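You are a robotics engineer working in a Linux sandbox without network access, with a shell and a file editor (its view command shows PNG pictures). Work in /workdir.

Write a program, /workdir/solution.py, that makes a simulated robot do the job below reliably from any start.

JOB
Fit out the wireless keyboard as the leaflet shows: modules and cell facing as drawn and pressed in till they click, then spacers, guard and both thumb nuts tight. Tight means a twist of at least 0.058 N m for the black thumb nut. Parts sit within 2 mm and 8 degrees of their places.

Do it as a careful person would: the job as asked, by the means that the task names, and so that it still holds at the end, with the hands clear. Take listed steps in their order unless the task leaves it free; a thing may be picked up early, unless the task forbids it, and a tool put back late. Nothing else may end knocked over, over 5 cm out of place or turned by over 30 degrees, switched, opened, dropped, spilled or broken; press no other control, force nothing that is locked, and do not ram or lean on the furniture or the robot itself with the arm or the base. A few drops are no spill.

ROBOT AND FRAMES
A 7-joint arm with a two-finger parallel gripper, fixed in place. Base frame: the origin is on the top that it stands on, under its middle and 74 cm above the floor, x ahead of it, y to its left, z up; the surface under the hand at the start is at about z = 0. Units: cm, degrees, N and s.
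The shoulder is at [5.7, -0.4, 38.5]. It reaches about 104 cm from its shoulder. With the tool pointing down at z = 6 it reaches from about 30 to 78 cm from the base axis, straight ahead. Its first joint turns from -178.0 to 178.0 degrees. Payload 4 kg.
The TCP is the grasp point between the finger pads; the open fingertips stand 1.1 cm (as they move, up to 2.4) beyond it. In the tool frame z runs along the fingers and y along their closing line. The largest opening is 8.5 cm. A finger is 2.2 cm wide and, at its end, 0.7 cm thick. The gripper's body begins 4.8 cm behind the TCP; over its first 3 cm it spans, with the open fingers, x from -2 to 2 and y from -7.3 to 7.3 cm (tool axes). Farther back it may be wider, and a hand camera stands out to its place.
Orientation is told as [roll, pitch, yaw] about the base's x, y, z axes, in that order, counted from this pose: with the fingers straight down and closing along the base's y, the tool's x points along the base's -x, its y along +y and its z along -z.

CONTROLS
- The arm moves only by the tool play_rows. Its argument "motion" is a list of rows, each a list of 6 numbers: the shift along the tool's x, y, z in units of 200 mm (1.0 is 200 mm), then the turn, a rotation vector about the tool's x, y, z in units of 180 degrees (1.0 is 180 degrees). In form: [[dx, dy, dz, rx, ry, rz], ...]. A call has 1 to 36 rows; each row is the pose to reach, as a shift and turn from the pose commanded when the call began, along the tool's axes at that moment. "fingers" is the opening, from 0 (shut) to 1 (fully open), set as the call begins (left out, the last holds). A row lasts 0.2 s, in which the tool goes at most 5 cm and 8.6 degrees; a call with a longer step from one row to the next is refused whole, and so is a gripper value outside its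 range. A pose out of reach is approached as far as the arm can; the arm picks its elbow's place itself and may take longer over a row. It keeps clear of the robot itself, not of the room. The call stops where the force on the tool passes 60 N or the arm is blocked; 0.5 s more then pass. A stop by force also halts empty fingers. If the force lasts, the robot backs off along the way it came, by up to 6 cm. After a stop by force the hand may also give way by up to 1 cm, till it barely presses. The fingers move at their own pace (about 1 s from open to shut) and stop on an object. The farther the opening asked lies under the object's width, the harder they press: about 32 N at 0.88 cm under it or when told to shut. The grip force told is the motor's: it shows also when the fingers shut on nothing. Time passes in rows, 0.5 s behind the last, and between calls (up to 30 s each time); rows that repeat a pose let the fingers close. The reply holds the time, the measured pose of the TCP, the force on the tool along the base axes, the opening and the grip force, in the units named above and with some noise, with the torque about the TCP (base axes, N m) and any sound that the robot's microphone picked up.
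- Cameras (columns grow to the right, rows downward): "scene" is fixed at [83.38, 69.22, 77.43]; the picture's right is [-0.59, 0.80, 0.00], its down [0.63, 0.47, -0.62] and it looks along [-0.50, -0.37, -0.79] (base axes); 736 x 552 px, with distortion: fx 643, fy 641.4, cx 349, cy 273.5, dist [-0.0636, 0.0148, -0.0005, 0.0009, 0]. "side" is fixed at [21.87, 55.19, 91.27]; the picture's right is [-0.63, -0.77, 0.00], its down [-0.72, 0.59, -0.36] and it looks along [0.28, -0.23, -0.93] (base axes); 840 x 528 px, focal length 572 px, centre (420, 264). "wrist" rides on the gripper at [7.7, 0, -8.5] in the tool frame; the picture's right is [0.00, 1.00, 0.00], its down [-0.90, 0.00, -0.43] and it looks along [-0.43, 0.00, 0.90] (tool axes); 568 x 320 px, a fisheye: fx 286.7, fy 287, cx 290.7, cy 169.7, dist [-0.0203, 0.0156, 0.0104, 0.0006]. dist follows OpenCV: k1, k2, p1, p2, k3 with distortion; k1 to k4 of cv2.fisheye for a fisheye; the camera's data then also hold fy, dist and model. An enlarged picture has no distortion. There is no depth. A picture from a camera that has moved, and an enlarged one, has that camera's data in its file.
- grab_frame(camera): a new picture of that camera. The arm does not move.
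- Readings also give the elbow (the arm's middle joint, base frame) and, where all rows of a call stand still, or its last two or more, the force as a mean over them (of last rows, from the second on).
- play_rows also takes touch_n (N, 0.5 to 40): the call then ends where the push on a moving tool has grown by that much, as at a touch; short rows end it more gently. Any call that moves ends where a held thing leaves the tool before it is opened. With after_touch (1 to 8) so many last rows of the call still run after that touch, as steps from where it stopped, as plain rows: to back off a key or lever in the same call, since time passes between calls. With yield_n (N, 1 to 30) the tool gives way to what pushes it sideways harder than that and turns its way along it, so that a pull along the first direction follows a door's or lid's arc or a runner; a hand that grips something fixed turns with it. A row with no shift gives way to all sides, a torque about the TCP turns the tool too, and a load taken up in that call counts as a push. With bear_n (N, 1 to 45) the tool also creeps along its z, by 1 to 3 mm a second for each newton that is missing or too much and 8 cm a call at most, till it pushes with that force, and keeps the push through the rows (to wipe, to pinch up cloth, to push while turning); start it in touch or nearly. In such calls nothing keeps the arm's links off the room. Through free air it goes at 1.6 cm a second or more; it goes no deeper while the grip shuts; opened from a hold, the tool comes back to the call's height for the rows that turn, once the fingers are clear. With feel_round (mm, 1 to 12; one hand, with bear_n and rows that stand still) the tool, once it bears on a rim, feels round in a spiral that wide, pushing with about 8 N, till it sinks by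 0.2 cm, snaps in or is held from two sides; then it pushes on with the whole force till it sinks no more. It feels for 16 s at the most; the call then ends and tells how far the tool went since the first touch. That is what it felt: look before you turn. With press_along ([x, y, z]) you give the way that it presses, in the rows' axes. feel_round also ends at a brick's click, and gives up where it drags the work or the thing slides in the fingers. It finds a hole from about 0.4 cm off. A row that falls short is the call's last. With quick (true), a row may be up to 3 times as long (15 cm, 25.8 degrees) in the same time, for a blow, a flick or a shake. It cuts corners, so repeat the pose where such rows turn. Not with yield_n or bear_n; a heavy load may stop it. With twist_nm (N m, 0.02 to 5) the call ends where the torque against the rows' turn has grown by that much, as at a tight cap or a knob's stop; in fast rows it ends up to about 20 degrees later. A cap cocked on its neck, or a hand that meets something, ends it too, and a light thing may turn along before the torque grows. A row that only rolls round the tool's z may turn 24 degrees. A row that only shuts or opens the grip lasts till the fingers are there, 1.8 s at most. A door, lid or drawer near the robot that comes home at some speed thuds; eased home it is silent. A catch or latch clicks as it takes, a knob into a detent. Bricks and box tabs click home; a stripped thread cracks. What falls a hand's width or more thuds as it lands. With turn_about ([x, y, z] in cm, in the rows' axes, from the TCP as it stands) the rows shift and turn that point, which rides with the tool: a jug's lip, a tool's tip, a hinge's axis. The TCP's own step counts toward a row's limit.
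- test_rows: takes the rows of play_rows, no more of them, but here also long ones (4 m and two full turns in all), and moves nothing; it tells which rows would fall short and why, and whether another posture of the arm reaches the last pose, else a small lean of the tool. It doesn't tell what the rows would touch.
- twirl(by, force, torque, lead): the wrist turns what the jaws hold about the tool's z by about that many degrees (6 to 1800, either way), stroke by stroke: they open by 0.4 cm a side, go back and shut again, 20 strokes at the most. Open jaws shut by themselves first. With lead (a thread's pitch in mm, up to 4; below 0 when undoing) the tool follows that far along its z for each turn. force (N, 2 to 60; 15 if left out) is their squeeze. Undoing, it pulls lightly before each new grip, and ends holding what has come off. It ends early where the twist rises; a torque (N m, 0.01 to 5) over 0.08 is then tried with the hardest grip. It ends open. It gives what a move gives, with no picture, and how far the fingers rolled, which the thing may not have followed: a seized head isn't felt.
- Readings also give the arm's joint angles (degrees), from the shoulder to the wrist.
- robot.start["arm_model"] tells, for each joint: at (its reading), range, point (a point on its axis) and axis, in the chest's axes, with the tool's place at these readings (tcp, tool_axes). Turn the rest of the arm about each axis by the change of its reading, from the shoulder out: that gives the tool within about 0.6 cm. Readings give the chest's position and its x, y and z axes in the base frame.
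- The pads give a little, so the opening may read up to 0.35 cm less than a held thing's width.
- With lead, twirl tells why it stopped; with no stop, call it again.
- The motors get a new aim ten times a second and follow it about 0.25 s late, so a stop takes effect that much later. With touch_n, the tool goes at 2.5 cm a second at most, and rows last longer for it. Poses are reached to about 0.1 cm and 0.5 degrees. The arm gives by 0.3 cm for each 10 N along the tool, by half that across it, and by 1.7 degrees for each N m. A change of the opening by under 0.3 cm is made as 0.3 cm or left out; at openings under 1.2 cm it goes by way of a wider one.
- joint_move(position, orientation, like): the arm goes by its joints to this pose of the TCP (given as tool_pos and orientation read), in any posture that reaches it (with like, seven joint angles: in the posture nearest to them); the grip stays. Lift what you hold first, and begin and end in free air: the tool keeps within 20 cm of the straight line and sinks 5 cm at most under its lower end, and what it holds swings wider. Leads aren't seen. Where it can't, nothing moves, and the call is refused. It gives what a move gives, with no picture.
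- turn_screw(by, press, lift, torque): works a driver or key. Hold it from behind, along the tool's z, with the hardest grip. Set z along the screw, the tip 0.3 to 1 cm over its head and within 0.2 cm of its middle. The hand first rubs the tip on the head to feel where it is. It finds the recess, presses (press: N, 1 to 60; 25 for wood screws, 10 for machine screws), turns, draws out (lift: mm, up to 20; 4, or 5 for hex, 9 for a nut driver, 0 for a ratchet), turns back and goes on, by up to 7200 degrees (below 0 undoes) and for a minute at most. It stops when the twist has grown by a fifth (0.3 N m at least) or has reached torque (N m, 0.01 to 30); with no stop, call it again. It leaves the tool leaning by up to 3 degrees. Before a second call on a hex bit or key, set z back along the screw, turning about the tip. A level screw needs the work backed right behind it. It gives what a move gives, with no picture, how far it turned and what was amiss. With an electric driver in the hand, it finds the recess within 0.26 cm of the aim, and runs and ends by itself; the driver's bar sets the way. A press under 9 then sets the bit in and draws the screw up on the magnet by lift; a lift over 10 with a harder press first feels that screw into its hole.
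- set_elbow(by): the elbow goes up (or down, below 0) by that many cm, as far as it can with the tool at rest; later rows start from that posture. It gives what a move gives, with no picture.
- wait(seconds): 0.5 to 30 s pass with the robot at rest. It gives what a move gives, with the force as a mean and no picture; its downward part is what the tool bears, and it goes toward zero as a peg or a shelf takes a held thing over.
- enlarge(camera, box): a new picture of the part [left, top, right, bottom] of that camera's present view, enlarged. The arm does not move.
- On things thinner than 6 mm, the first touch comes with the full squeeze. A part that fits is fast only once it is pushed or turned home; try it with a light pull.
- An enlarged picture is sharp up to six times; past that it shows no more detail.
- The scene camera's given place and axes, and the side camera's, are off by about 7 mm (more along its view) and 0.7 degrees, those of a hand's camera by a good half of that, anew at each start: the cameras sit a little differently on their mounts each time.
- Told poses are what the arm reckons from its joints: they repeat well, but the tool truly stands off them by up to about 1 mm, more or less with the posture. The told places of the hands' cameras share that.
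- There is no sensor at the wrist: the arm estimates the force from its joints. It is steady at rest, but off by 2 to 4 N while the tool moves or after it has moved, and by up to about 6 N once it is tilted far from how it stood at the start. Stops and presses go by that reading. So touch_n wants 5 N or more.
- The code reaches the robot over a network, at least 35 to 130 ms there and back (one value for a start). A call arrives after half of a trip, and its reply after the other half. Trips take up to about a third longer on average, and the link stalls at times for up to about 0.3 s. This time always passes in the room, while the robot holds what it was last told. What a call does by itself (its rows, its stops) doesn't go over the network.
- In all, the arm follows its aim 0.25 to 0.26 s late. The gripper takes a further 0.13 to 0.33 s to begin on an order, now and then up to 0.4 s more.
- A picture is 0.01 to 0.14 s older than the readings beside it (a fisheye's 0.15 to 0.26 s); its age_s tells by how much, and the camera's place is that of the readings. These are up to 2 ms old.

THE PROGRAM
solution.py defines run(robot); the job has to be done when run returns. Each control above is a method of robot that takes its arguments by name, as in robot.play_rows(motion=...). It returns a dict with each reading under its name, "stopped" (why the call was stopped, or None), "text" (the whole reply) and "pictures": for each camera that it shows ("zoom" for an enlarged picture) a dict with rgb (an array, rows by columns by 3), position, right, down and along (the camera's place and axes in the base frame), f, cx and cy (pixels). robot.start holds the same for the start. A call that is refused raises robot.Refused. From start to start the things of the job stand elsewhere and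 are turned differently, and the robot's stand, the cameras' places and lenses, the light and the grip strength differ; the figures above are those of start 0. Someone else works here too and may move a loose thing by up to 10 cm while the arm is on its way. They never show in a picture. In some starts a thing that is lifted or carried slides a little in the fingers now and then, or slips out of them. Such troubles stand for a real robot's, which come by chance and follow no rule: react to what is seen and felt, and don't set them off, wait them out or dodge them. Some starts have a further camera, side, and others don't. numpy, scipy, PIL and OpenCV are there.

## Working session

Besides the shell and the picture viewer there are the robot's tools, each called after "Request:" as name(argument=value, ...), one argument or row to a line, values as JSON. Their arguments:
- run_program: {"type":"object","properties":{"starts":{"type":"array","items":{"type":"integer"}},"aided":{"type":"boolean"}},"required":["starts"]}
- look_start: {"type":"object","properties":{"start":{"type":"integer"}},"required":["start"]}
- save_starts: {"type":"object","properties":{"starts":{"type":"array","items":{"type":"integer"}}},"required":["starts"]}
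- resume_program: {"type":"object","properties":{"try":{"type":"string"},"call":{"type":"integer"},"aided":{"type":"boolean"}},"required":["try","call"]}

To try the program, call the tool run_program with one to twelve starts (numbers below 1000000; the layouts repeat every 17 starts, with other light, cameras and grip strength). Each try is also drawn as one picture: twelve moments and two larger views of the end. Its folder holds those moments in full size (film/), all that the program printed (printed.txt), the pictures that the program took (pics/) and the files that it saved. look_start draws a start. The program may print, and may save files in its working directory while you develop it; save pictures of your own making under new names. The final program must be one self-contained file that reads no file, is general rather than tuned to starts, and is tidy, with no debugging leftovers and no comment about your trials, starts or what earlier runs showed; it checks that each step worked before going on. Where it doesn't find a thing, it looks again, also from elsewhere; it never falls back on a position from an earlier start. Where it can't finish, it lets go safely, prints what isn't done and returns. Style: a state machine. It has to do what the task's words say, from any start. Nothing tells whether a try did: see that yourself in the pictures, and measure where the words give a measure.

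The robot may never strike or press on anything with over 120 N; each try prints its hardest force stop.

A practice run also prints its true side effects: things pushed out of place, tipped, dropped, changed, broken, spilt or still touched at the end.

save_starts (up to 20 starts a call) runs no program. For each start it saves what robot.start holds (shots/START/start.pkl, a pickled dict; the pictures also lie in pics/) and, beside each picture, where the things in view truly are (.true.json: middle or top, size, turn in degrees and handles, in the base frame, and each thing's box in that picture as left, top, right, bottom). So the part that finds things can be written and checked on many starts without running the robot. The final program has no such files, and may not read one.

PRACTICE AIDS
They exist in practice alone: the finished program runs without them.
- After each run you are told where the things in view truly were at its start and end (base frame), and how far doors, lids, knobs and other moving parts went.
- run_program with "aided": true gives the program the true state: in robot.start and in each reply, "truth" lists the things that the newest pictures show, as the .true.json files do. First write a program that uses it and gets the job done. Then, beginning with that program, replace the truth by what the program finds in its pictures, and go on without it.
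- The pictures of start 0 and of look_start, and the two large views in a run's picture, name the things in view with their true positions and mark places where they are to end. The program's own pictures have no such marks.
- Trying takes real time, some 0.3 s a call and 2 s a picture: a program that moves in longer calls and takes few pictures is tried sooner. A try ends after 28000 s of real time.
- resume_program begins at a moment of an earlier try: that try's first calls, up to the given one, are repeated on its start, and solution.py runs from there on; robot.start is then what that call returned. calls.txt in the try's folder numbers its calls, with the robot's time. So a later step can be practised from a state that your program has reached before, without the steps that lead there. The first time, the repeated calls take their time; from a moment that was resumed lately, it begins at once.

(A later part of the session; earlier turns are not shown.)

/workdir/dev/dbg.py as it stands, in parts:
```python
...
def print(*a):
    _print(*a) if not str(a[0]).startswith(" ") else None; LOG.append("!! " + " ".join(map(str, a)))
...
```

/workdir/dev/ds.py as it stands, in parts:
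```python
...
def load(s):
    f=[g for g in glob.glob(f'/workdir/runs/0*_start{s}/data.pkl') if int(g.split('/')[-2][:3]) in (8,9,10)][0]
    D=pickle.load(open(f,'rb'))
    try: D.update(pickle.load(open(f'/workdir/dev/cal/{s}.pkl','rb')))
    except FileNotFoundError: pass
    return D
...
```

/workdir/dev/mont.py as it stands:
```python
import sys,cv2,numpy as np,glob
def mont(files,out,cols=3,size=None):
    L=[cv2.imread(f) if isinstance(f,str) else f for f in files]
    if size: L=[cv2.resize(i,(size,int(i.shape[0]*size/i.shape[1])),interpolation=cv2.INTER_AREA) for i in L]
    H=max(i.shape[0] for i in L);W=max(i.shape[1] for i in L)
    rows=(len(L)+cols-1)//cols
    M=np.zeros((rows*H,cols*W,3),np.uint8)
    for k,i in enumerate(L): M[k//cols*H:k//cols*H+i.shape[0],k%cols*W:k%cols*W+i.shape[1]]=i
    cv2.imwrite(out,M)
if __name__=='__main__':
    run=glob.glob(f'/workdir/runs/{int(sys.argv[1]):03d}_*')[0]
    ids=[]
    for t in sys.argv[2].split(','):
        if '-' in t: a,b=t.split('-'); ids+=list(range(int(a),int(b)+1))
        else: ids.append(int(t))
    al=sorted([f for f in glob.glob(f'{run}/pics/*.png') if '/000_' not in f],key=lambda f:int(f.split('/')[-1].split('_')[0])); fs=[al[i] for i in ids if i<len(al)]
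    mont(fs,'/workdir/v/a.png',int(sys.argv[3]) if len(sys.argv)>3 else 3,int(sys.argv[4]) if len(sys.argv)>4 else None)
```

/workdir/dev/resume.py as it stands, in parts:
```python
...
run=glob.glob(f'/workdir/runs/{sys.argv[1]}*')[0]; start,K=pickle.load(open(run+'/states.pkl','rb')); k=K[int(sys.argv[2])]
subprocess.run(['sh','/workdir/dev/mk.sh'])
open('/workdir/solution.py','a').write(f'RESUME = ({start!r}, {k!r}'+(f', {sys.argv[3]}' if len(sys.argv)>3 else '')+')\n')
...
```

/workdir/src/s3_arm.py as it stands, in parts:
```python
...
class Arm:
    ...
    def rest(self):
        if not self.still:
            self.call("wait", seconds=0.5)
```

```bash
cd /workdir; cut -c1-210 runs/021_start0/log.txt | sed -n '1,150p'
```

```text
   == [0] call 0 find_kit blue module t=0 (pic 0)
   == [1] call 3 calibrate blue module t=7 (pic 1) (pic 2) (pic 3) (pic 4) (pic 5) (pic 6) (pic 7) (pic 8) (pic 9)
   kit [45.04 33.23 -0.01] 179.99
   == [2] call 30 survey blue module t=61 (pic 10) (pic 11)
   guard support 0.90 [-0.   -8.44  1.85 -0.21 -0.08  0.04] (pic 12) (pic 13) (pic 14) (pic 15)
   examine left spacer: credit 1.20 support 0.85 tilt 180 yaw 136 [31.86 38.68  2.  ] 1 (pic 16) (pic 17)
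   examine right spacer: credit 1.76 support 0.93 tilt 180 yaw 47 [31.97 31.44  1.97] 1 (pic 18) (pic 19)
   examine left thumb nut: credit 1.35 support 0.75 tilt 0 yaw 166 [32.26 35.16  1.86] 1 (pic 20) (pic 21)
   examine right thumb nut: credit 1.70 support 0.78 tilt 0 yaw -96 [21.44 44.37  1.87] 1 (pic 22) (pic 23) (pic 24) (pic 25)
   examine blue module: credit 3.83 support 0.81 tilt 0 yaw 28 [65.9  43.43  1.88] 1 (pic 26) (pic 27)
   examine red module: credit 2.47 support 0.88 tilt 0 yaw -95 [61.14 24.48  1.9 ] 2 (pic 28) (pic 29)
   examine purple module: credit 3.64 support 0.82 tilt 180 yaw 94 [66.65 18.72  0.3 ] 2 (pic 30) (pic 31)
   examine cell: credit 3.23 support 0.83 tilt 52 yaw -168 [58.66 32.24  1.7 ] 1
   == [3] call 97 begin_step blue module t=176
   == [4] call 97 pick blue module t=176
   grasp width 3.3 open 4.4 lean 5 work 1.0 cost 1.10 (pic 32)
   hover support 0.90 [ 0.01 -0.01  0.02 -0.11  0.27 -0.  ]
   shut 3.41 31.2 (pic 33)
   held support 0.90 [ 0.01  0.03  0.02  0.31 -0.49 -0.  ]
   == [5] call 107 lay_down blue module t=196
   test 33 every row is in reach
   lay work 1.0 then 0.01 lean 5 [16.5  -8.    1.88] 1 (pic 34)
   held support 0.91 [-0.01 -0.02 -0.03 -0.01  0.34  0.04]
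   == [6] call 116 locate blue module t=216 (pic 35) (pic 36)
   examine blue module: credit 4.82 support 0.87 tilt 0 yaw -30 [28.48 41.32  1.9 ] 1
   == [7] call 122 pick blue module t=222
   grasp width 1.8 open 2.9 lean 0 work 0.0 cost 0.02 (pic 37)
   hover support 0.96 [-0.    0.    0.01 -0.04 -0.09  0.01]
   shut 1.8 31.9 (pic 38)
   held support 0.91 [-0.05  0.04 -0.03  0.19  0.    0.02]
   == [8] call 132 bring blue module t=241
   test 33 would fall short: row 10, 11, 12, 13, 14, 15, 16, 17, 18, 19, 20, 21, 22, 23, 24, 25, 26, 27, 28, 29, 30, 31, 32, 33 (row 10: joint 7 at its end (1 is
   test 25 would fall short: row 11, 12, 13, 14, 15, 16, 17, 18, 19, 20, 21, 22, 23, 24, 25 (row 11: joint 7 at its end (1 is at the shoulder); short by 0.4 cm a
   test 19 would fall short: row 7, 8, 9, 10, 11, 12, 13, 14, 15, 16, 17, 18, 19 (row 7: joint 7 at its end (1 is at the shoulder); short by 0.7 cm and 13.0 degr
   == [9] call 138 line_up blue module t=252 (pic 39)
   held support 0.82 [ 0.05  0.   -0.01 -0.   -0.08  0.  ] (pic 40)
   keyboard support 0.86 [-0.04 -0.03 -0.02] (pic 41)
   held support 0.79 [ 0.01 -0.01  0.01 -0.02  0.23  0.01]
   == [10] call 146 push_in blue module t=261
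   touch True height 0.49 entry 0.55 [-0.02  0.05  0.49 -0.07  0.37 -0.3 ]
   bear 12 5.69 [-3.7, -3.1, 12.9]
!!     ['heard: snap']
   bear 20 5.35 [-5.6, -5.0, 17.0]
   eased 5.35 [-2.1, -1.6, 3.6]
   == [11] call 153 check blue module t=272 (pic 42)
   check support 0.93 aside 0.02 above -0.05 tilt 0.7
   == [12] call 155 begin_step red module t=274
   == [13] call 155 pick red module t=274
   grasp width 1.6 open 2.7 lean 0 work 0.0 cost 0.17 (pic 43)
   hover support 0.71 [-0.   -0.03  0.01 -0.01 -0.16  0.1 ]
   shut 1.61 31.7 (pic 44)
   held support 0.45 [ 0.03 -0.06 -0.03 -0.09 -0.69 -0.43]
   == [14] call 169 bring red module t=297
   == [15] call 171 line_up red module t=303 (pic 45)
   held support 0.51 [ 0.05 -0.05 -0.02 -0.25 -0.53  0.67] (pic 46)
   keyboard support 0.95 [ 0.06 -0.02  0.  ] (pic 47)
   held support 0.55 [-0.03 -0.01 -0.01 -0.21 -0.01  0.09]
   == [16] call 178 push_in red module t=310
   touch True height 0.82 entry 0.55 [0.04 0.01 0.82 0.14 0.04 0.12]
   bear 12 6.25 [-1.7, -2.4, 12.4]
   bear 20 6.24 [-3.5, -4.0, 20.0]
   bear 25 6.22 [-4.2, -6.3, 24.7]
   bear 30 6.22 [-4.4, -6.7, 29.8]
   eased 6.24 [1.5, 0.3, 1.9]
!! push_in: the red module did not click
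   == [17] call 184 recover red module t=319
   == [18] call 185 lay_down red module t=322
   lay work 1.0 then 0.02 lean 1 [13.    6.    1.88] 1 (pic 48)
   held support 0.53 [-0.03  0.03  0.02  0.16 -0.2   0.32]
   touched 0.2
   == [19] call 193 locate red module t=337 (pic 49) (pic 50)
   examine red module: credit 2.04 support 0.69 tilt 0 yaw -151 [32.3  27.28  1.89] 2
   == [20] call 199 pick red module t=342
   grasp width 1.6 open 2.7 lean 0 work 0.0 cost 0.10 (pic 51)
   hover support 0.90 [ 0.01  0.02  0.02 -0.06 -0.01 -0.03]
   shut 1.61 31.9 (pic 52)
   held support 0.69 [-0.03  0.06 -0.02 -1.33  0.25 -0.11]
   == [21] call 210 bring red module t=363
   == [22] call 212 line_up red module t=367 (pic 53)
   held support 0.66 [-0.   -0.01  0.01 -0.84 -0.33 -0.09] (pic 54)
   keyboard support 0.95 [ 0.05 -0.02  0.01] (pic 55)
   held support 0.59 [-0.06 -0.01  0.1   0.35 -0.71 -0.13]
   == [23] call 222 push_in red module t=377
   touch True height 0.44 entry 0.55 [0.   0.11 0.44 0.12 0.27 0.02]
   bear 12 5.94 [-1.3, -4.1, 13.2]
   bear 20 5.93 [-2.9, -5.7, 19.3]
   bear 25 5.92 [-4.2, -7.1, 25.1]
   bear 30 5.91 [-4.0, -7.1, 28.3]
   eased 5.91 [1.0, -1.7, 3.4]
!! push_in: the red module did not click
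   == [24] call 228 recover red module t=387
   == [25] call 229 lay_down red module t=390
   lay work 1.0 then 0.02 lean 1 [13.    6.    1.88] 1 (pic 56)
   held support 0.65 [ 0.04  0.01 -0.05  0.13  0.49  0.06]
   == [26] call 237 locate red module t=405 (pic 57) (pic 58)
   examine red module: credit 3.25 support 0.83 tilt 0 yaw -150 [32.08 27.32  1.89] 1
   == [27] call 243 pick red module t=410
   grasp width 1.6 open 2.7 lean 0 work 0.0 cost 0.02 (pic 59)
   hover support 0.91 [-0.03  0.01  0.01 -0.06  0.01 -0.05]
   shut 1.61 31.6 (pic 60)
   held support 0.73 [-0.04  0.   -0.04  0.64 -0.21 -0.1 ]
   == [28] call 255 bring red module t=428
   == [29] call 257 line_up red module t=432 (pic 61)
   held support 0.67 [ 0.01  0.05  0.02  0.    0.14 -0.12] (pic 62)
   keyboard support 0.94 [ 0.07  0.04 -0.01] (pic 63)
   held support 0.63 [ 0.04 -0.04  0.02 -0.02  0.1  -0.02]
   == [30] call 264 push_in red module t=439
   touch True height 0.50 entry 0.55 [ 0.01  0.08  0.5  -0.08  0.32  0.04]
   bear 12 5.83 [-0.5, -2.4, 11.8]
   bear 20 5.82 [-2.3, -4.3, 19.7]
!!     ['heard: snap']
   bear 25 5.35 [-2.8, -5.1, 22.9]
   eased 5.35 [2.9, 0.2, 3.5]
   == [31] call 272 check red module t=452 (pic 64)
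   check support 0.89 aside 0.13 above 0.03 tilt 1.0
   == [32] call 274 begin_step purple module t=453
   == [33] call 274 pick purple module t=453
   grasp width 3.8 open 4.9 lean 0 work 6.0 cost 6.45 (pic 65)
   hover support 0.91 [ 0.01 -0.02  0.01 -0.13 -0.05  0.07]
   floor felt; spare 0.10 growth 0.17 change 0.06
   shut 3.81 32.0 (pic 66)
   held support 0.84 [ 0.02  0.06 -0.03  0.3   0.02 -0.28]
   == [34] call 286 lay_down purple module t=472
   lay work 6.0 then 4.38 lean 0 [18.5  0.5  1.3] 12 (pic 67)
   held support 0.85 [-0.   -0.01  0.01  0.1  -0.04  0.15]
   touched -0.01
   == [35] call 295 locate purple module t=493 (pic 68) (pic 69)
   examine purple module: credit 4.20 support 0.80 tilt 180 yaw 90 [26.49 32.8   1.29] 2
   == [36] call 301 pick purple module t=498
   grasp width 1.4 open 2.5 lean 65 work 2.6 cost 4.39 (pic 70)
   hover support 0.82 [ 0.07 -0.03  0.01 -0.03 -0.11 -0.02]
   floor felt; spare 0.10 growth 0.02 change 0.12
   shut 1.41 31.9 (pic 71)
   held support 0.82 [ 0.03 -0.02 -0.06  0.1   0.88  0.38]
   == [37] call 313 lay_down purple module t=525
   lay work 2.5 then 0.02 lean 45 [20.5   0.5   1.88] 1 (pic 72)
   held support 0.78 [ 0.01  0.   -0.04 -0.23 -0.74 -0.12]
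   == [38] call 322 locate purple module t=543 (pic 73) (pic 74)
   examine purple module: credit 3.62 support 0.97 tilt 0 yaw 150 [24.82 33.11  1.85] 2
   == [39] call 328 pick purple module t=550
   grasp width 1.4 open 2.5 lean 0 work 0.0 cost 0.01 (pic 75)
   hover support 0.89 [ 0.03 -0.03  0.    0.   -0.02  0.11]
   shut 1.41 31.5 (pic 76)
   held support 0.82 [-0.03  0.   -0.04  0.33  0.01 -0.14]
   == [40] call 338 bring purple module t=570
   == [41] call 340 line_up purple module t=574 (pic 77)
   held support 0.77 [ 0.    0.02  0.06  0.15 -0.21  0.18] (pic 78)
   keyboard support 0.95 [ 0.07  0.01 -0.01] (pic 79)
   held support 0.81 [-0.03 -0.02  0.01  0.08 -0.16 -0.04]
   == [42] call 347 push_in purple module t=580
```

```bash
cd /workdir; for s in 0 1 2 3 4 5; do echo "--- $s"; grep -E "push_in|touch (True|False)|bear |heard|keyboard support|felt round" runs/021_start$s/log.txt | grep -v '^!! push' | cut -c1-120 | awk '/==/{printf "\n%s %s %s |", $2,$6,$7; next} /keyboard/{kb=$0; next} /bear/{printf " b%s:%s", $2,$3; next} /heard/{printf " SNAP"; next} {$1=$1; printf " %s  KB %s", $0, substr(kb,21)}'; echo; done
```

```text
--- 0

[10] blue module | touch True height 0.49 entry 0.55 [-0.02 0.05 0.49 -0.07 0.37 -0.3 ]  KB 0.86 [-0.04 -0.03 -0.02] (pic 41) b12:5.69 SNAP b20:5.35
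[16] red module | touch True height 0.82 entry 0.55 [0.04 0.01 0.82 0.14 0.04 0.12]  KB 0.95 [ 0.06 -0.02  0.  ] (pic 47) b12:6.25 b20:6.24 b25:6.22 b30:6.22
[23] red module | touch True height 0.44 entry 0.55 [0. 0.11 0.44 0.12 0.27 0.02]  KB 0.95 [ 0.05 -0.02  0.01] (pic 55) b12:5.94 b20:5.93 b25:5.92 b30:5.91
[30] red module | touch True height 0.50 entry 0.55 [ 0.01 0.08 0.5 -0.08 0.32 0.04]  KB 0.94 [ 0.07  0.04 -0.01] (pic 63) b12:5.83 b20:5.82 SNAP b25:5.35
[42] purple module | touch True height 0.43 entry 0.55 [ 0.02 0.06 0.43 0.24 0.33 -0.04]  KB 0.95 [ 0.07  0.01 -0.01] (pic 79) b12:5.85 b20:5.85 b25:5.83 b30:5.44
[49] purple module | touch True height 0.45 entry 0.55 [-0.02 0.05 0.45 -0.03 0.23 -0.06]  KB 0.96 [0.07 0.05 0.  ] (pic 87) b12:5.8 b20:5.78 b25:5.74 SNAP b30:5.26
[55] cell t=698 | touch True height 0.65 entry 1.25 [ 0.04 0. 0.65 -0.06 0.06 0.2 ]  KB 0.87 [0.08 0.06 0.01] (pic 93) SNAP b12:5.3
[61] left spacer | touch True height 0.04 entry 2.89 [-0. 0.03 0.04 -0.11 0.26 -0.06]  KB 0.86 [0.07 0.08 0.02] (pic 99)
[67] right spacer | touch True height 0.08 entry 2.89 [ 0.03 -0.04 0.08 -0.06 0.16 -0.04]  KB 0.94 [0.07 0.05 0.  ] (pic 105)
[73] guard t=820 | touch True height 0.02 entry 0.89 [ 0.02 0.06 0.02 0.04 -0.01 0.22]  KB 0.94 [0.07 0.05 0.  ] (pic 105)
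[79] left thumb | touch True height 0.42 entry 0.59 [ 0.02 -0.02 0.42 -0.17 0.31 -0.16]  KB 0.59 [0.06 0.08 0.  ] (pic 116)
[86] right thumb | touch True height 0.44 entry 0.59 [ 0.01 0.04 0.44 -0.13 -0.15 -0.07]  KB 0.82 [0.09 0.04 0.  ] (pic 122)
--- 1

[16] blue module | touch True height 0.57 entry 0.55 [-0.02 0.08 0.57 0.12 -0.02 0.11]  KB 0.92 [ 0.02 -0.01 -0.01] (pic 47) b12:5.93 b20:5.92 b25:5.92 SNAP b30:5.33
[22] red module | touch True height 0.54 entry 0.55 [-0.02 0.05 0.54 0.21 0. 0. ]  KB 0.94 [-0.    0.02 -0.01] (pic 53) b12:5.86 SNAP b20:5.41
[31] purple module | touch True height 0.45 entry 0.55 [ 0.02 0.08 0.45 -0.1 -0.1 0.07]  KB 0.94 [ 0.03  0.02 -0.01] (pic 64) b12:5.92 b20:5.91 b25:5.88 b30:5.36
[38] purple module | touch True height 0.51 entry 0.55 [-0.02 0.07 0.51 0.21 -0.09 -0.11]  KB 0.94 [ 0.01  0.04 -0.02] (pic 72) b12:5.83 b20:5.81 SNAP b25:5.35
[44] cell t=549 | touch True height 0.49 entry 1.25 [ 0.03 -0.01 0.49 0.19 -0.38 0.37]  KB 0.92 [ 0.07  0.04 -0.  ] (pic 78) b12:5.32 SNAP b20:5.04
[50] left spacer | touch True height 0.04 entry 2.89 [ 0.04 -0.01 0.04 -0.1 -0.06 -0.24]  KB 0.94 [0.05 0.07 0.  ] (pic 84)
[56] right spacer | touch True height 0.00 entry 2.89 [-0.01 0.01 0. 0.2 0.1 -0.17]  KB 0.79 [ 0.03 -0.01  0.  ] (pic 90)
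[62] guard t=686 | touch True height -0.04 entry 0.89 [ 0.01 0.05 -0.04 -0.25 0.15 0.05]  KB 0.79 [ 0.03 -0.01  0.  ] (pic 90)
[68] left thumb | touch True height 0.41 entry 0.59 [ 0.01 -0.01 0.41 -0.12 0.19 0.04]  KB 0.66 [0.07 0.1  0.  ] (pic 101)
[84] right thumb | touch True height 0.44 entry 0.59 [-0.01 -0.01 0.44 0.18 -0.02 0.07]  KB 0.64 [ 0.04  0.06 -0.01] (pic 118)
--- 2

[10] blue module | touch True height 0.53 entry 0.55 [-0.02 0. 0.53 0.37 -0.01 0.11]  KB 0.90 [-0.01 -0.02 -0.01] (pic 39) b12:5.91 SNAP b20:5.48
[31] red module | touch True height 0.39 entry 0.55 [-0.02 -0. 0.39 -0.13 -0.06 0.11]  KB 0.95 [ 0.01 -0.01 -0.02] (pic 62) b12:5.81 SNAP b20:5.41
[37] purple module | touch True height 0.52 entry 0.55 [ 0.07 -0.05 0.52 -0.28 -0.29 -0.07]  KB 0.95 [ 0.01  0.   -0.01] (pic 68) b12:5.89 b20:5.88 b25:5.8 b30:5.37
[44] purple module | touch True height 0.55 entry 0.55 [ 0.03 -0.03 0.55 -0.06 -0.18 0.08]  KB 0.95 [-0.01 -0.   -0.01] (pic 76) b12:5.99 b20:5.99 b25:5.98 SNAP b30:5.43
[50] cell t=595 | touch True height 0.62 entry 1.25 [ 0.02 -0.01 0.62 -0.23 -0.16 -0.1 ]  KB 0.90 [ 0.04 -0.01  0.02] (pic 82) b12:5.48 SNAP b20:5.07
[66] left spacer | touch True height 0.06 entry 2.89 [ 0.03 0. 0.06 -0.39 0.01 0.17]  KB 0.86 [0.02 0.   0.01] (pic 100)
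--- 3

[16] blue module | touch True height 0.52 entry 0.55 [ 0.02 0.02 0.52 -0.16 -0.26 -0.44]  KB 0.88 [-0. -0. -0.] (pic 47) b12:5.82 b20:5.81 b25:5.76 SNAP b30:5.31
[25] red module | touch True height 0.24 entry 0.55 [-0.05 0.02 0.24 0.33 0.32 -0.01]  KB 0.91 [ 0.02  0.   -0.  ] (pic 58) b12:5.91 b20:5.9 b25:5.87 b30:5.8
[35] red module | touch True height 0.49 entry 0.55 [0.02 0.11 0.49 0.06 0.02 0.35]  KB 0.93 [ 0.04 -0.02 -0.  ] (pic 69) b12:5.89 b20:5.85 SNAP b25:5.28
[44] purple module | touch True height 0.46 entry 0.55 [ 0.02 0.02 0.46 -0.13 -0.12 -0.03]  KB 0.91 [ 0.06  0.   -0.01] (pic 80) b12:5.79 b20:5.78 b25:5.45 b30:5.25
[51] purple module | touch True height 0.47 entry 0.55 [ 0.01 0.02 0.47 -0.1 -0.09 -0.06]  KB 0.93 [ 0.08  0.01 -0.01] (pic 88) b12:5.82 b20:5.81 SNAP b25:5.3
[57] cell t=762 | touch True height 0.68 entry 1.25 [ 0.01 0.06 0.68 0.02 -0.03 0.23]  KB 0.86 [ 0.07  0.09 -0.01] (pic 94) b12:5.46 SNAP b20:5.01
[63] left spacer | touch True height 0.01 entry 2.89 [ 0.02 0.06 0.01 0. -0.43 -0.2 ]  KB 0.80 [0.1  0.1  0.01] (pic 100)
--- 4

[10] blue module | touch True height 0.53 entry 0.55 [ 0.07 -0.07 0.53 -0.26 -0.03 -0.26]  KB 0.84 [ 0.  0. -0.] (pic 41) b12:5.85 b20:5.82 b25:5.75 SNAP b30:5.32
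[16] red module | touch True height 0.19 entry 0.55 [-0.03 0.04 0.19 0.06 0.01 -0.05]  KB 0.88 [ 0.04 -0.01 -0.  ] (pic 47) b12:5.9 b20:5.9 b25:5.9 b30:5.88
[23] red module | touch True height 0.60 entry 0.55 [-0.04 -0.03 0.6 0.2 -0.39 0.14]  KB 0.85 [ 0.09 -0.01 -0.  ] (pic 55) b12:5.87 SNAP b20:5.36
[32] purple module | touch True height 0.43 entry 0.55 [ 0.02 -0.05 0.43 0.06 -0.04 0.11]  KB 0.93 [0.07 0.01 0.  ] (pic 66) b12:5.84 b20:5.83 b25:5.53 b30:5.29
[39] purple module | touch True height 0.45 entry 0.55 [ 0. -0.02 0.45 -0.18 -0.15 -0.28]  KB 0.91 [ 0.1   0.01 -0.  ] (pic 74) b12:5.84 b20:5.81 SNAP b25:5.36
[48] cell t=628 | touch True height 0.47 entry 1.25 [ 0.01 0.04 0.47 0.1 -0.08 -0.07]  KB 0.90 [0.04 0.05 0.01] (pic 85) b12:5.4 SNAP b20:5.02
--- 5

[25] blue module | touch True height 0.52 entry 0.55 [ 0.01 -0.04 0.52 0.05 -0.15 -0.34]  KB 0.90 [ 0.01 -0.01 -0.  ] (pic 54) b12:5.93 SNAP b20:5.45
[40] red module | touch True height 0.32 entry 0.55 [-0.03 -0.03 0.32 -0.09 0.15 0.08]  KB 0.92 [ 0.02 -0.01  0.  ] (pic 71) b12:5.94 b20:5.93 b25:5.91 b30:5.84
[51] red module | touch True height 0.88 entry 0.55 [ 0.04 -0.05 0.88 -0.07 -0.18 -0.14]  KB 0.94 [ 0.05 -0.01 -0.01] (pic 84) b12:6.41 b20:6.38 b25:6.36 SNAP b30:5.79
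[63] purple module | touch True height 0.50 entry 0.55 [ 0.01 0. 0.5 -0.05 0.1 -0.03]  KB 0.95 [0.07 0.01 0.  ] (pic 97) b12:5.93 b20:5.86 SNAP b25:5.42
[69] cell t=800 | touch True height 0.45 entry 1.25 [-0.05 0.07 0.45 -0.13 -0.15 0.11]  KB 0.89 [ 0.08 -0.02 -0.  ] (pic 103) b12:5.53 SNAP b20:5.04
[90] left spacer | touch True height 0.06 entry 2.89 [ 0.09 -0.01 0.06 -0.17 -0.42 -0.32]  KB 0.43 [ 0.04  0.02 -0.  ] (pic 126)
[96] right spacer | touch True height 0.11 entry 2.89 [-0.03 0.02 0.11 -0.11 -0.1 -0.21]  KB 0.91 [ 0.07  0.01 -0.  ] (pic 132)
[102] guard t=1060 | touch True height 0.00 entry 0.89 [ 0.07 0.03 0. -0.03 -0.04 -0.1 ]  KB 0.91 [ 0.07  0.01 -0.  ] (pic 132)
[108] left thumb | touch True height 0.44 entry 0.59 [ 0.02 -0.02 0.44 -0.07 0.17 0.08]  KB 0.58 [ 0.11 -0.01 -0.  ] (pic 143)
[115] right thumb | touch True height 0.47 entry 0.59 [-0.04 -0.02 0.47 0.16 -0.35 0.27]  KB 0.71 [ 0.03 -0.04  0.  ] (pic 149)
```

```bash
cd /workdir; cut -c1-170 runs/021_start1/log.txt | awk '/\[2[3-9]\]|\[3[0-9]\]/{p=1} /\[40\]/{p=0} p' | head -80; echo; cut -c1-170 runs/021_start3/log.txt | grep -A14 '\[44\]'
```

```text
   == [23] call 214 check red module t=367 (pic 54)
   check support 0.91 aside 0.08 above 0.03 tilt 1.2
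   == [24] call 216 begin_step purple module t=368
   == [25] call 216 pick purple module t=368
   grasp width 1.4 open 2.5 lean 10 work 1.0 cost 1.11 (pic 55)
   hover support 0.97 [-0.03 -0.01  0.01 -0.    0.11  0.01]
   shut 1.4 40.5 (pic 56)
   held support 0.86 [ 0.03 -0.01 -0.03  0.15  0.31 -0.15]
   == [26] call 228 lay_down purple module t=387
   lay work 1.0 then 0.00 lean 10 [-17.     1.5    1.88] 1 (pic 57)
   held support 0.88 [ 0.05 -0.05  0.   -0.16  0.28 -0.29]
   == [27] call 236 locate purple module t=401 (pic 58) (pic 59)
   examine purple module: credit 4.92 support 0.85 tilt 0 yaw 90 [61.92 31.65  1.87] 1
   == [28] call 242 pick purple module t=406
   grasp width 1.4 open 2.5 lean 0 work 0.0 cost 0.00 (pic 60)
   hover support 0.98 [ 0.02 -0.03  0.01 -0.02 -0.   -0.01]
   shut 1.4 40.6 (pic 61)
   held support 0.87 [ 0.   -0.06 -0.01 -0.23  0.04  0.58]
   == [29] call 252 bring purple module t=422
   == [30] call 255 line_up purple module t=429 (pic 62)
   held support 0.89 [ 0.03  0.    0.03 -0.22 -0.05 -0.07] (pic 63)
   keyboard support 0.94 [ 0.03  0.02 -0.01] (pic 64)
   held support 0.90 [ 0.02  0.02 -0.01 -0.14  0.03 -0.15]
   == [31] call 262 push_in purple module t=436
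   touch True height 0.45 entry 0.55 [ 0.02  0.08  0.45 -0.1  -0.1   0.07]
   bear 12 5.92 [-2.3, -2.2, 11.5]
   bear 20 5.91 [-2.9, -3.6, 19.2]
   bear 25 5.88 [-4.1, -5.1, 25.0]
   bear 30 5.36 [-4.8, -5.7, 26.2]
   eased 5.36 [0.1, -0.6, 3.7]
!! push_in: the purple module did not click
   == [32] call 268 recover purple module t=445
   == [33] call 269 lay_down purple module t=448
   lay work 1.0 then 0.00 lean 0 [14.5  -0.5   1.88] 1 (pic 65)
   held support 0.63 [-0.35 -0.02  0.06 -0.29 12.63 -0.79]
   == [34] call 277 locate purple module t=462 (pic 66) (pic 67)
   examine purple module: credit 3.43 support 0.87 tilt 0 yaw -180 [30.41 33.85  1.88] 1
   == [35] call 283 pick purple module t=468
   grasp width 1.4 open 2.5 lean 0 work 0.0 cost 0.01 (pic 68)
   hover support 0.98 [-0.01 -0.01  0.   -0.01 -0.01 -0.03]
   shut 1.4 40.3 (pic 69)
   held support 0.88 [ 0.03  0.01 -0.02 -0.18  0.36 -0.03]
   == [36] call 296 bring purple module t=488
   == [37] call 298 line_up purple module t=491 (pic 70)
   held support 0.83 [ 0.03 -0.02  0.02 -0.01 -0.15 -0.04] (pic 71)
   keyboard support 0.94 [ 0.01  0.04 -0.02] (pic 72)
   held support 0.86 [-0.03 -0.01 -0.01 -0.03 -0.43  0.03]
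   == [38] call 307 push_in purple module t=500
   touch True height 0.51 entry 0.55 [-0.02  0.07  0.51  0.21 -0.09 -0.11]
   bear 12 5.83 [-2.6, -2.5, 13.3]
   bear 20 5.81 [-3.0, -4.0, 20.7]
!!     ['heard: snap']
   bear 25 5.35 [-4.7, -4.3, 19.8]
   eased 5.35 [-1.4, -0.5, 3.4]
   == [39] call 315 check purple module t=512 (pic 73)
   check support 0.87 aside 0.10 above -0.05 tilt 0.8

   == [44] call 371 push_in purple module t=651
   touch True height 0.46 entry 0.55 [ 0.02  0.02  0.46 -0.13 -0.12 -0.03]
   bear 12 5.79 [-3.6, -3.8, 12.6]
   bear 20 5.78 [-5.2, -5.6, 19.5]
   bear 25 5.45 [-5.0, -5.4, 19.6]
   bear 30 5.25 [-7.3, -7.4, 30.4]
   eased 5.25 [-1.2, -0.2, 3.0]
!! push_in: the purple module did not click
   == [45] call 377 recover purple module t=661
   == [46] call 378 lay_down purple module t=664
   lay work 1.0 then 0.00 lean 1 [14.5  -0.5   1.88] 1 (pic 81)
   held support 0.52 [-0.51  0.04  0.41  0.05  6.74  0.19]
   == [47] call 386 locate purple module t=678 (pic 82) (pic 83)
   examine purple module: credit 4.19 support 0.75 tilt 0 yaw 180 [30.42 33.93  1.83] 1
   == [48] call 393 pick purple module t=685
```

```bash
cd /workdir; cat > dev/pics.py <<'EOF'
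"""python dev/pics.py RUN_START ids [cols] [size]: montage of the debug pictures"""
import sys,pickle,glob,cv2,numpy as np
sys.path.insert(0,'/workdir/dev')
from mont import mont
def ids(s):
    out=[]
    for t in s.split(','):
        if '-' in t: a,b=t.split('-'); out+=list(range(int(a),int(b)+1))
        else: out.append(int(t))
    return out
if __name__=='__main__':
    L=[]
    specs=[a for a in sys.argv[1:] if ':' in a]; rest=[int(a) for a in sys.argv[1:] if ':' not in a]
    for spec in specs:
        r,i=spec.split(':'); a,b=r.split('_')
        S=pickle.load(open(f'/workdir/runs/{int(a):03d}_start{b}/shots.pkl','rb'))
        for k in ids(i):
            im=cv2.imdecode(S[k]['pic']['rgb'],1)[:,:,::-1].copy(); cv2.putText(im,f'{r}:{k}',(5,25),0,0.9,(0,255,255),2); L.append(im)
    mont(L,'/workdir/v/a.png',rest[0] if rest else 4,rest[1] if len(rest)>1 else 400)
EOF
python dev/pics.py 21_0:44-47,52-55,60-63 4 400
```

```text
(no output)
```

View /workdir/v/a.png

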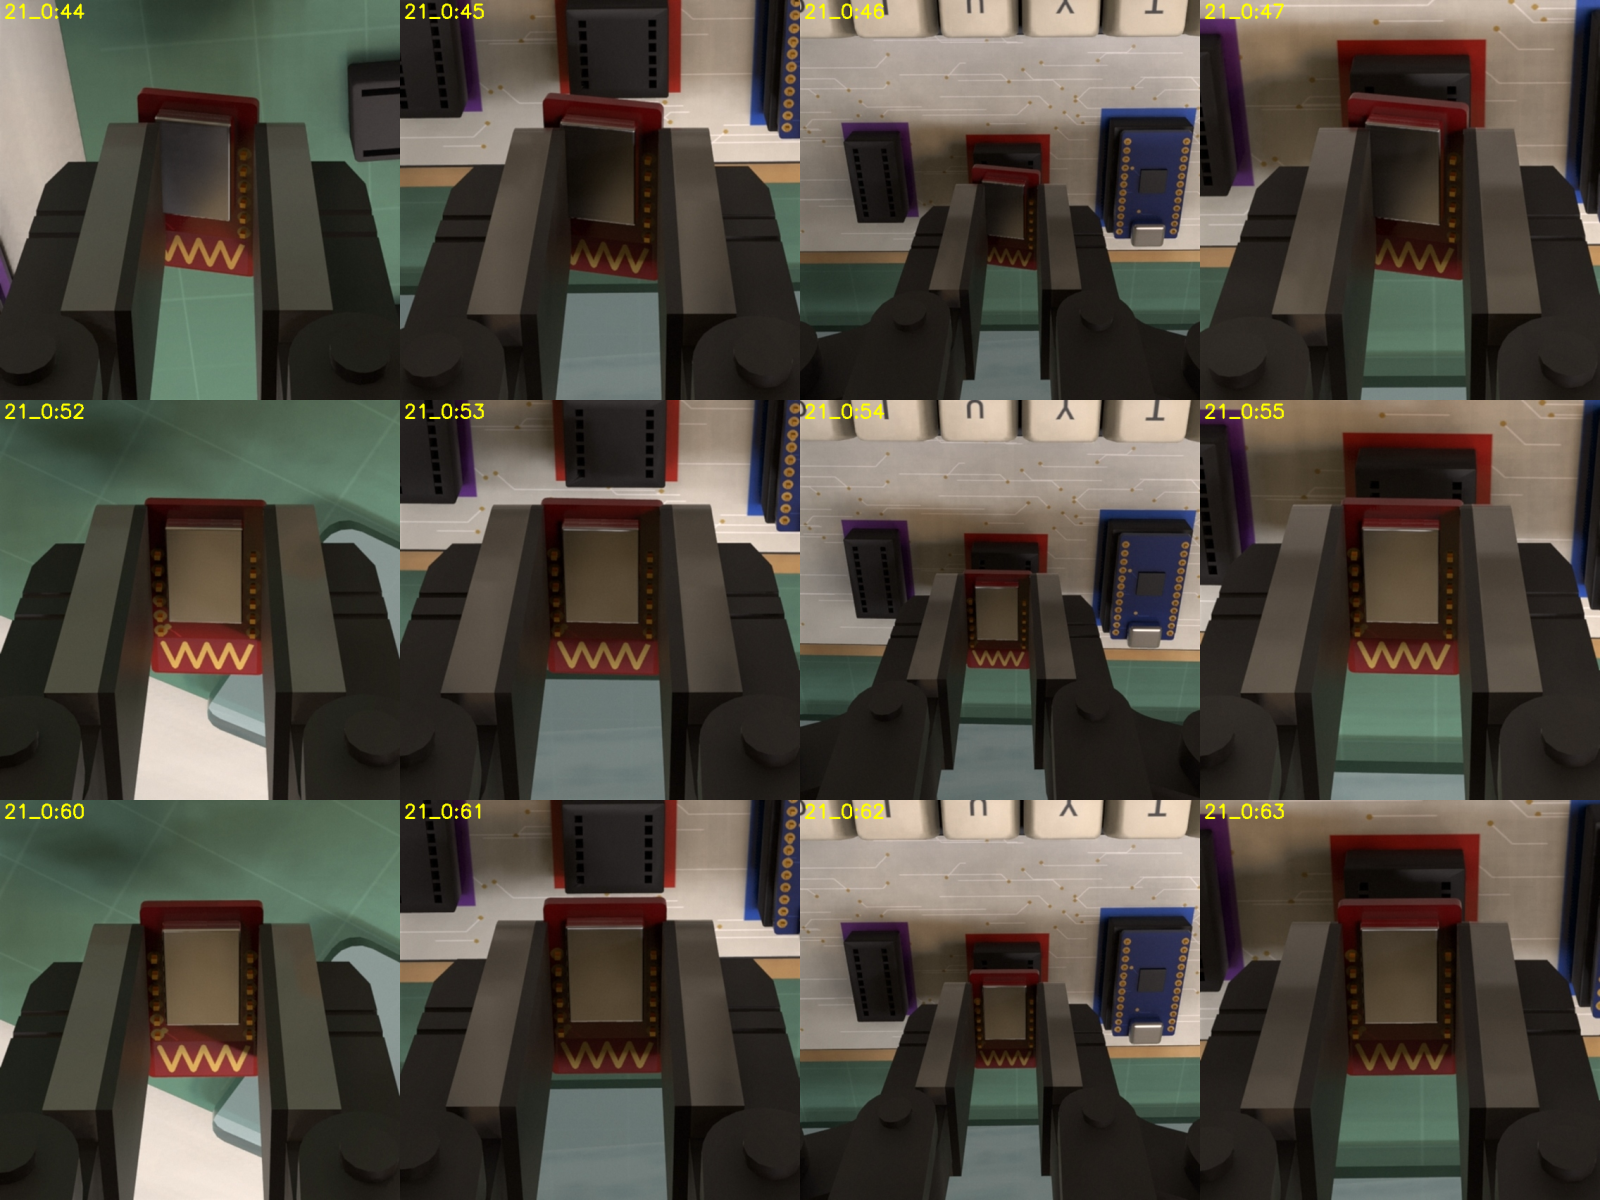

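```bash
cd /workdir; for s in 2 3 5; do echo "--- $s"; grep -B5 -A4 "did not close" runs/021_start$s/log.txt | grep -E "grasp|shut|examine|hover|floor" | cut -c1-150; done
```

```text
--- 2
   grasp width 1.6 open 2.2 lean 60 work 2.6 cost 5.33 (pic 45)
   hover support 0.89 [-0.    0.    0.    0.04 -0.07  0.01]
   floor felt; spare 0.08 growth 0.01 change -0.00
   shut 0.0 29.3
   examine red module: credit 3.94 support 0.90 tilt 180 yaw -69 [ 52.99 -13.46   0.31] 1
--- 3
   examine blue module: credit 4.86 support 0.83 tilt 0 yaw 60 [61.5  32.16  1.84] 1
   grasp width 1.8 open 2.9 lean 0 work 0.0 cost 0.04 (pic 37)
   hover support 0.96 [ 0.01 -0.05  0.02  0.14  0.04  0.06]
   shut 0.87 30.1
   examine blue module: credit 5.08 support 0.87 tilt 0 yaw 60 [61.54 32.2   1.86] 1
   grasp width 1.8 open 2.9 lean 0 work 0.0 cost 0.08 (pic 40)
   hover support 0.95 [-0.05  0.01  0.01 -0.05 -0.07 -0.01]
   shut 1.36 29.9
   examine blue module: credit 4.44 support 0.81 tilt 0 yaw 61 [61.62 32.37  1.85] 1
   examine red module: credit 3.19 support 0.80 tilt 0 yaw 179 [31.06 34.43  1.88] 2
   grasp width 1.6 open 2.7 lean 0 work 0.0 cost 0.11 (pic 62)
   hover support 0.88 [-0.02 -0.    0.01 -0.02 -0.02 -0.03]
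   shut 0.99 30.2
   examine red module: credit 3.12 support 0.80 tilt 0 yaw 179 [31.07 34.43  1.87] 2
--- 5
   grasp width 1.8 open 2.9 lean 0 work 0.0 cost 0.01 (pic 32)
   hover support 0.93 [ 0.02 -0.01 -0.   -0.08  0.   -0.02]
   shut 0.87 28.7
   examine blue module: credit 5.15 support 0.89 tilt 0 yaw -127 [41.25 -2.31  1.94] 1
   grasp width 1.8 open 2.9 lean 0 work 0.0 cost 0.04 (pic 35)
   hover support 0.95 [-0.02  0.    0.02 -0.07 -0.13 -0.03]
   shut 1.35 29.0
   examine blue module: credit 4.77 support 0.87 tilt 0 yaw -126 [41.3  -2.32  1.94] 1
   grasp width 1.8 open 2.9 lean 0 work 0.0 cost 0.61 (pic 38)
   hover support 0.94 [-0.    0.02  0.01  0.01 -0.04 -0.03]
   shut 1.35 28.6
   examine blue module: credit 4.76 support 0.88 tilt 0 yaw -126 [41.38 -2.32  1.95] 1
   examine blue module: credit 3.48 support 0.86 tilt 0 yaw 90 [44.38 -0.45  1.94] 2
   grasp width 1.8 open 2.9 lean 0 work 0.0 cost 0.09 (pic 47)
   hover support 0.96 [-0.01 -0.02  0.    0.    0.02 -0.04]
   shut 0.0 18.9
   examine blue module: credit 3.21 support 0.87 tilt 0 yaw 92 [44.3  -0.32  1.94] 1
   examine red module: credit 4.21 support 0.91 tilt 0 yaw -90 [40.58  4.15  1.95] 1
   grasp width 1.6 open 2.7 lean 0 work 0.0 cost 0.02 (pic 61)
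   hover support 0.93 [ 0.05  0.04  0.02 -0.01  0.06 -0.04]
   shut 0.99 28.7
   examine red module: credit 2.91 support 0.80 tilt 0 yaw -90 [40.62  4.19  1.94] 1
   grasp width 1.6 open 2.7 lean 0 work 0.0 cost 0.04 (pic 64)
   hover support 0.93 [-0.04  0.04  0.01 -0.03 -0.02 -0.04]
   shut 0.99 28.8
   examine red module: credit 3.76 support 0.93 tilt 0 yaw -90 [40.53  4.24  1.94] 1
```

```bash
cd /workdir; cat > dev/st.py <<'EOF'
import pickle,glob,numpy as np
def states(r):
    a,b=r.split('_'); start,K=pickle.load(open(f'/workdir/runs/{int(a):03d}_start{b}/states.pkl','rb')); return pickle.loads(start),[pickle.loads(k) for k in K]
def shots(r):
    a,b=r.split('_'); return pickle.load(open(f'/workdir/runs/{int(a):03d}_start{b}/shots.pkl','rb'))
EOF
python - <<'EOF'
import sys; sys.path.insert(0,'dev')
from st import *
np.set_printoptions(precision=2,suppress=True)
for r in ('21_3','21_5'):
    s,K=states(r)
    for i,k in enumerate(K):
        if k['state']=='recover' and K[i-1]['state']=='pick' and i<45:
            print(r,i,k['reply']['tool_pos'],k['reply']['orientation'],k['reply']['opening'],k['plain']['last_seen'][:3,3],k['plain']['shunned'][-1][:3,3] if k['plain']['shunned'] else None, k['plain']['kit'][2,3].round(3))
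    print(K[10]['reply']['text'])
EOF
grep -n "" runs/021_start5/calls.txt | sed -n 97,112p; python dev/pics.py 21_5:32-43 4 400
```

```text
21_3 8 [61.5, 32.07, 4.12] [-0.3, -0.4, 150.0] 2.88 [61.5  32.16  1.85] [61.52 32.1   4.08] -0.036
21_3 11 [61.41, 32.24, 4.06] [-0.1, 0.3, -29.8] 2.91 [61.54 32.2   1.86] [61.5  32.21  4.08] -0.036
21_3 30 [31.05, 34.46, 4.34] [0.3, -0.1, -90.8] 2.67 [31.06 34.43  1.88] [31.04 34.43  4.11] -0.036
t: 259.7
tool_pos: [60.35, 38.07, 10.07]
orientation: [0.0, 0.0, -180.0]
force: [0.1, -2.0, 1.3]
mean force: [0.1, -1.94, 1.21]
ft_torque: [0.28, -0.07, 0.11]
opening: 2.88
grasp_force: 0.0
joint angles: [34.7, 66.1, -0.6, 51.4, 0.6, 62.5, -35.2]
elbow: [37.9, 21.41, 55.51]
chest position: [0.01, 0.02, 38.47]
chest axes: [[1.0, 0.0, 0.0], [0.0, 1.0, 0.0], [0.0, 0.0, 1.0]]
21_5 5 [41.35, -2.36, 4.43] [-0.1, 0.1, 143.1] 2.88 [41.23 -2.3   1.95] [41.25 -2.32  4.16] 0.047
21_5 8 [41.38, -2.27, 4.37] [-0.1, -0.3, -37.0] 2.91 [41.25 -2.31  1.94] [41.23 -2.3   4.17] 0.047
21_5 11 [41.46, -2.28, 4.38] [0.1, -0.3, -36.5] 2.91 [41.3  -2.32  1.94] [41.29 -2.3   4.17] 0.047
21_5 20 [44.44, -0.62, 4.38] [0.3, 0.1, 0.2] 2.88 [44.38 -0.45  1.94] [44.37 -0.47  4.16] 0.047
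21_5 32 [40.66, 4.21, 4.27] [0.1, -0.1, 179.9] 2.76 [40.58  4.15  1.95] [40.64  4.19  4.19] 0.047
21_5 35 [40.6, 4.26, 4.39] [0.0, 0.1, -0.2] 2.67 [40.62  4.19  1.94] [40.58  4.23  4.17] 0.047
t: 236.7
tool_pos: [46.86, -0.34, 10.14]
orientation: [0.2, 0.0, -60.0]
force: [-0.9, -0.5, 0.5]
mean force: [-1.02, -0.44, 0.5]
ft_torque: [0.05, -0.24, -0.21]
opening: 2.91
grasp_force: 0.1
joint angles: [-0.3, 41.8, 0.7, 114.3, -1.4, 23.8, 122.1]
elbow: [34.01, -0.7, 69.89]
chest position: [0.0, -0.0, 38.48]
chest axes: [[1.0, 0.0, 0.0], [0.0, 1.0, 0.0], [0.0, 0.0, 1.0]]
97:97 175.9 s wait
98:98 175.9 s enlarge
99:99 181.1 s play_rows
100:100 183.4 s joint_move
101:101 184.5 s wait
102:102 184.6 s enlarge
103:103 188.3 s play_rows
104:104 189.3 s play_rows
105:105 191.1 s play_rows
106:106 193.3 s play_rows
107:107 196.5 s play_rows
108:108 197.8 s joint_move
109:109 198.9 s wait
110:110 198.9 s enlarge
111:111 201.3 s joint_move
112:112 202.4 s wait
```

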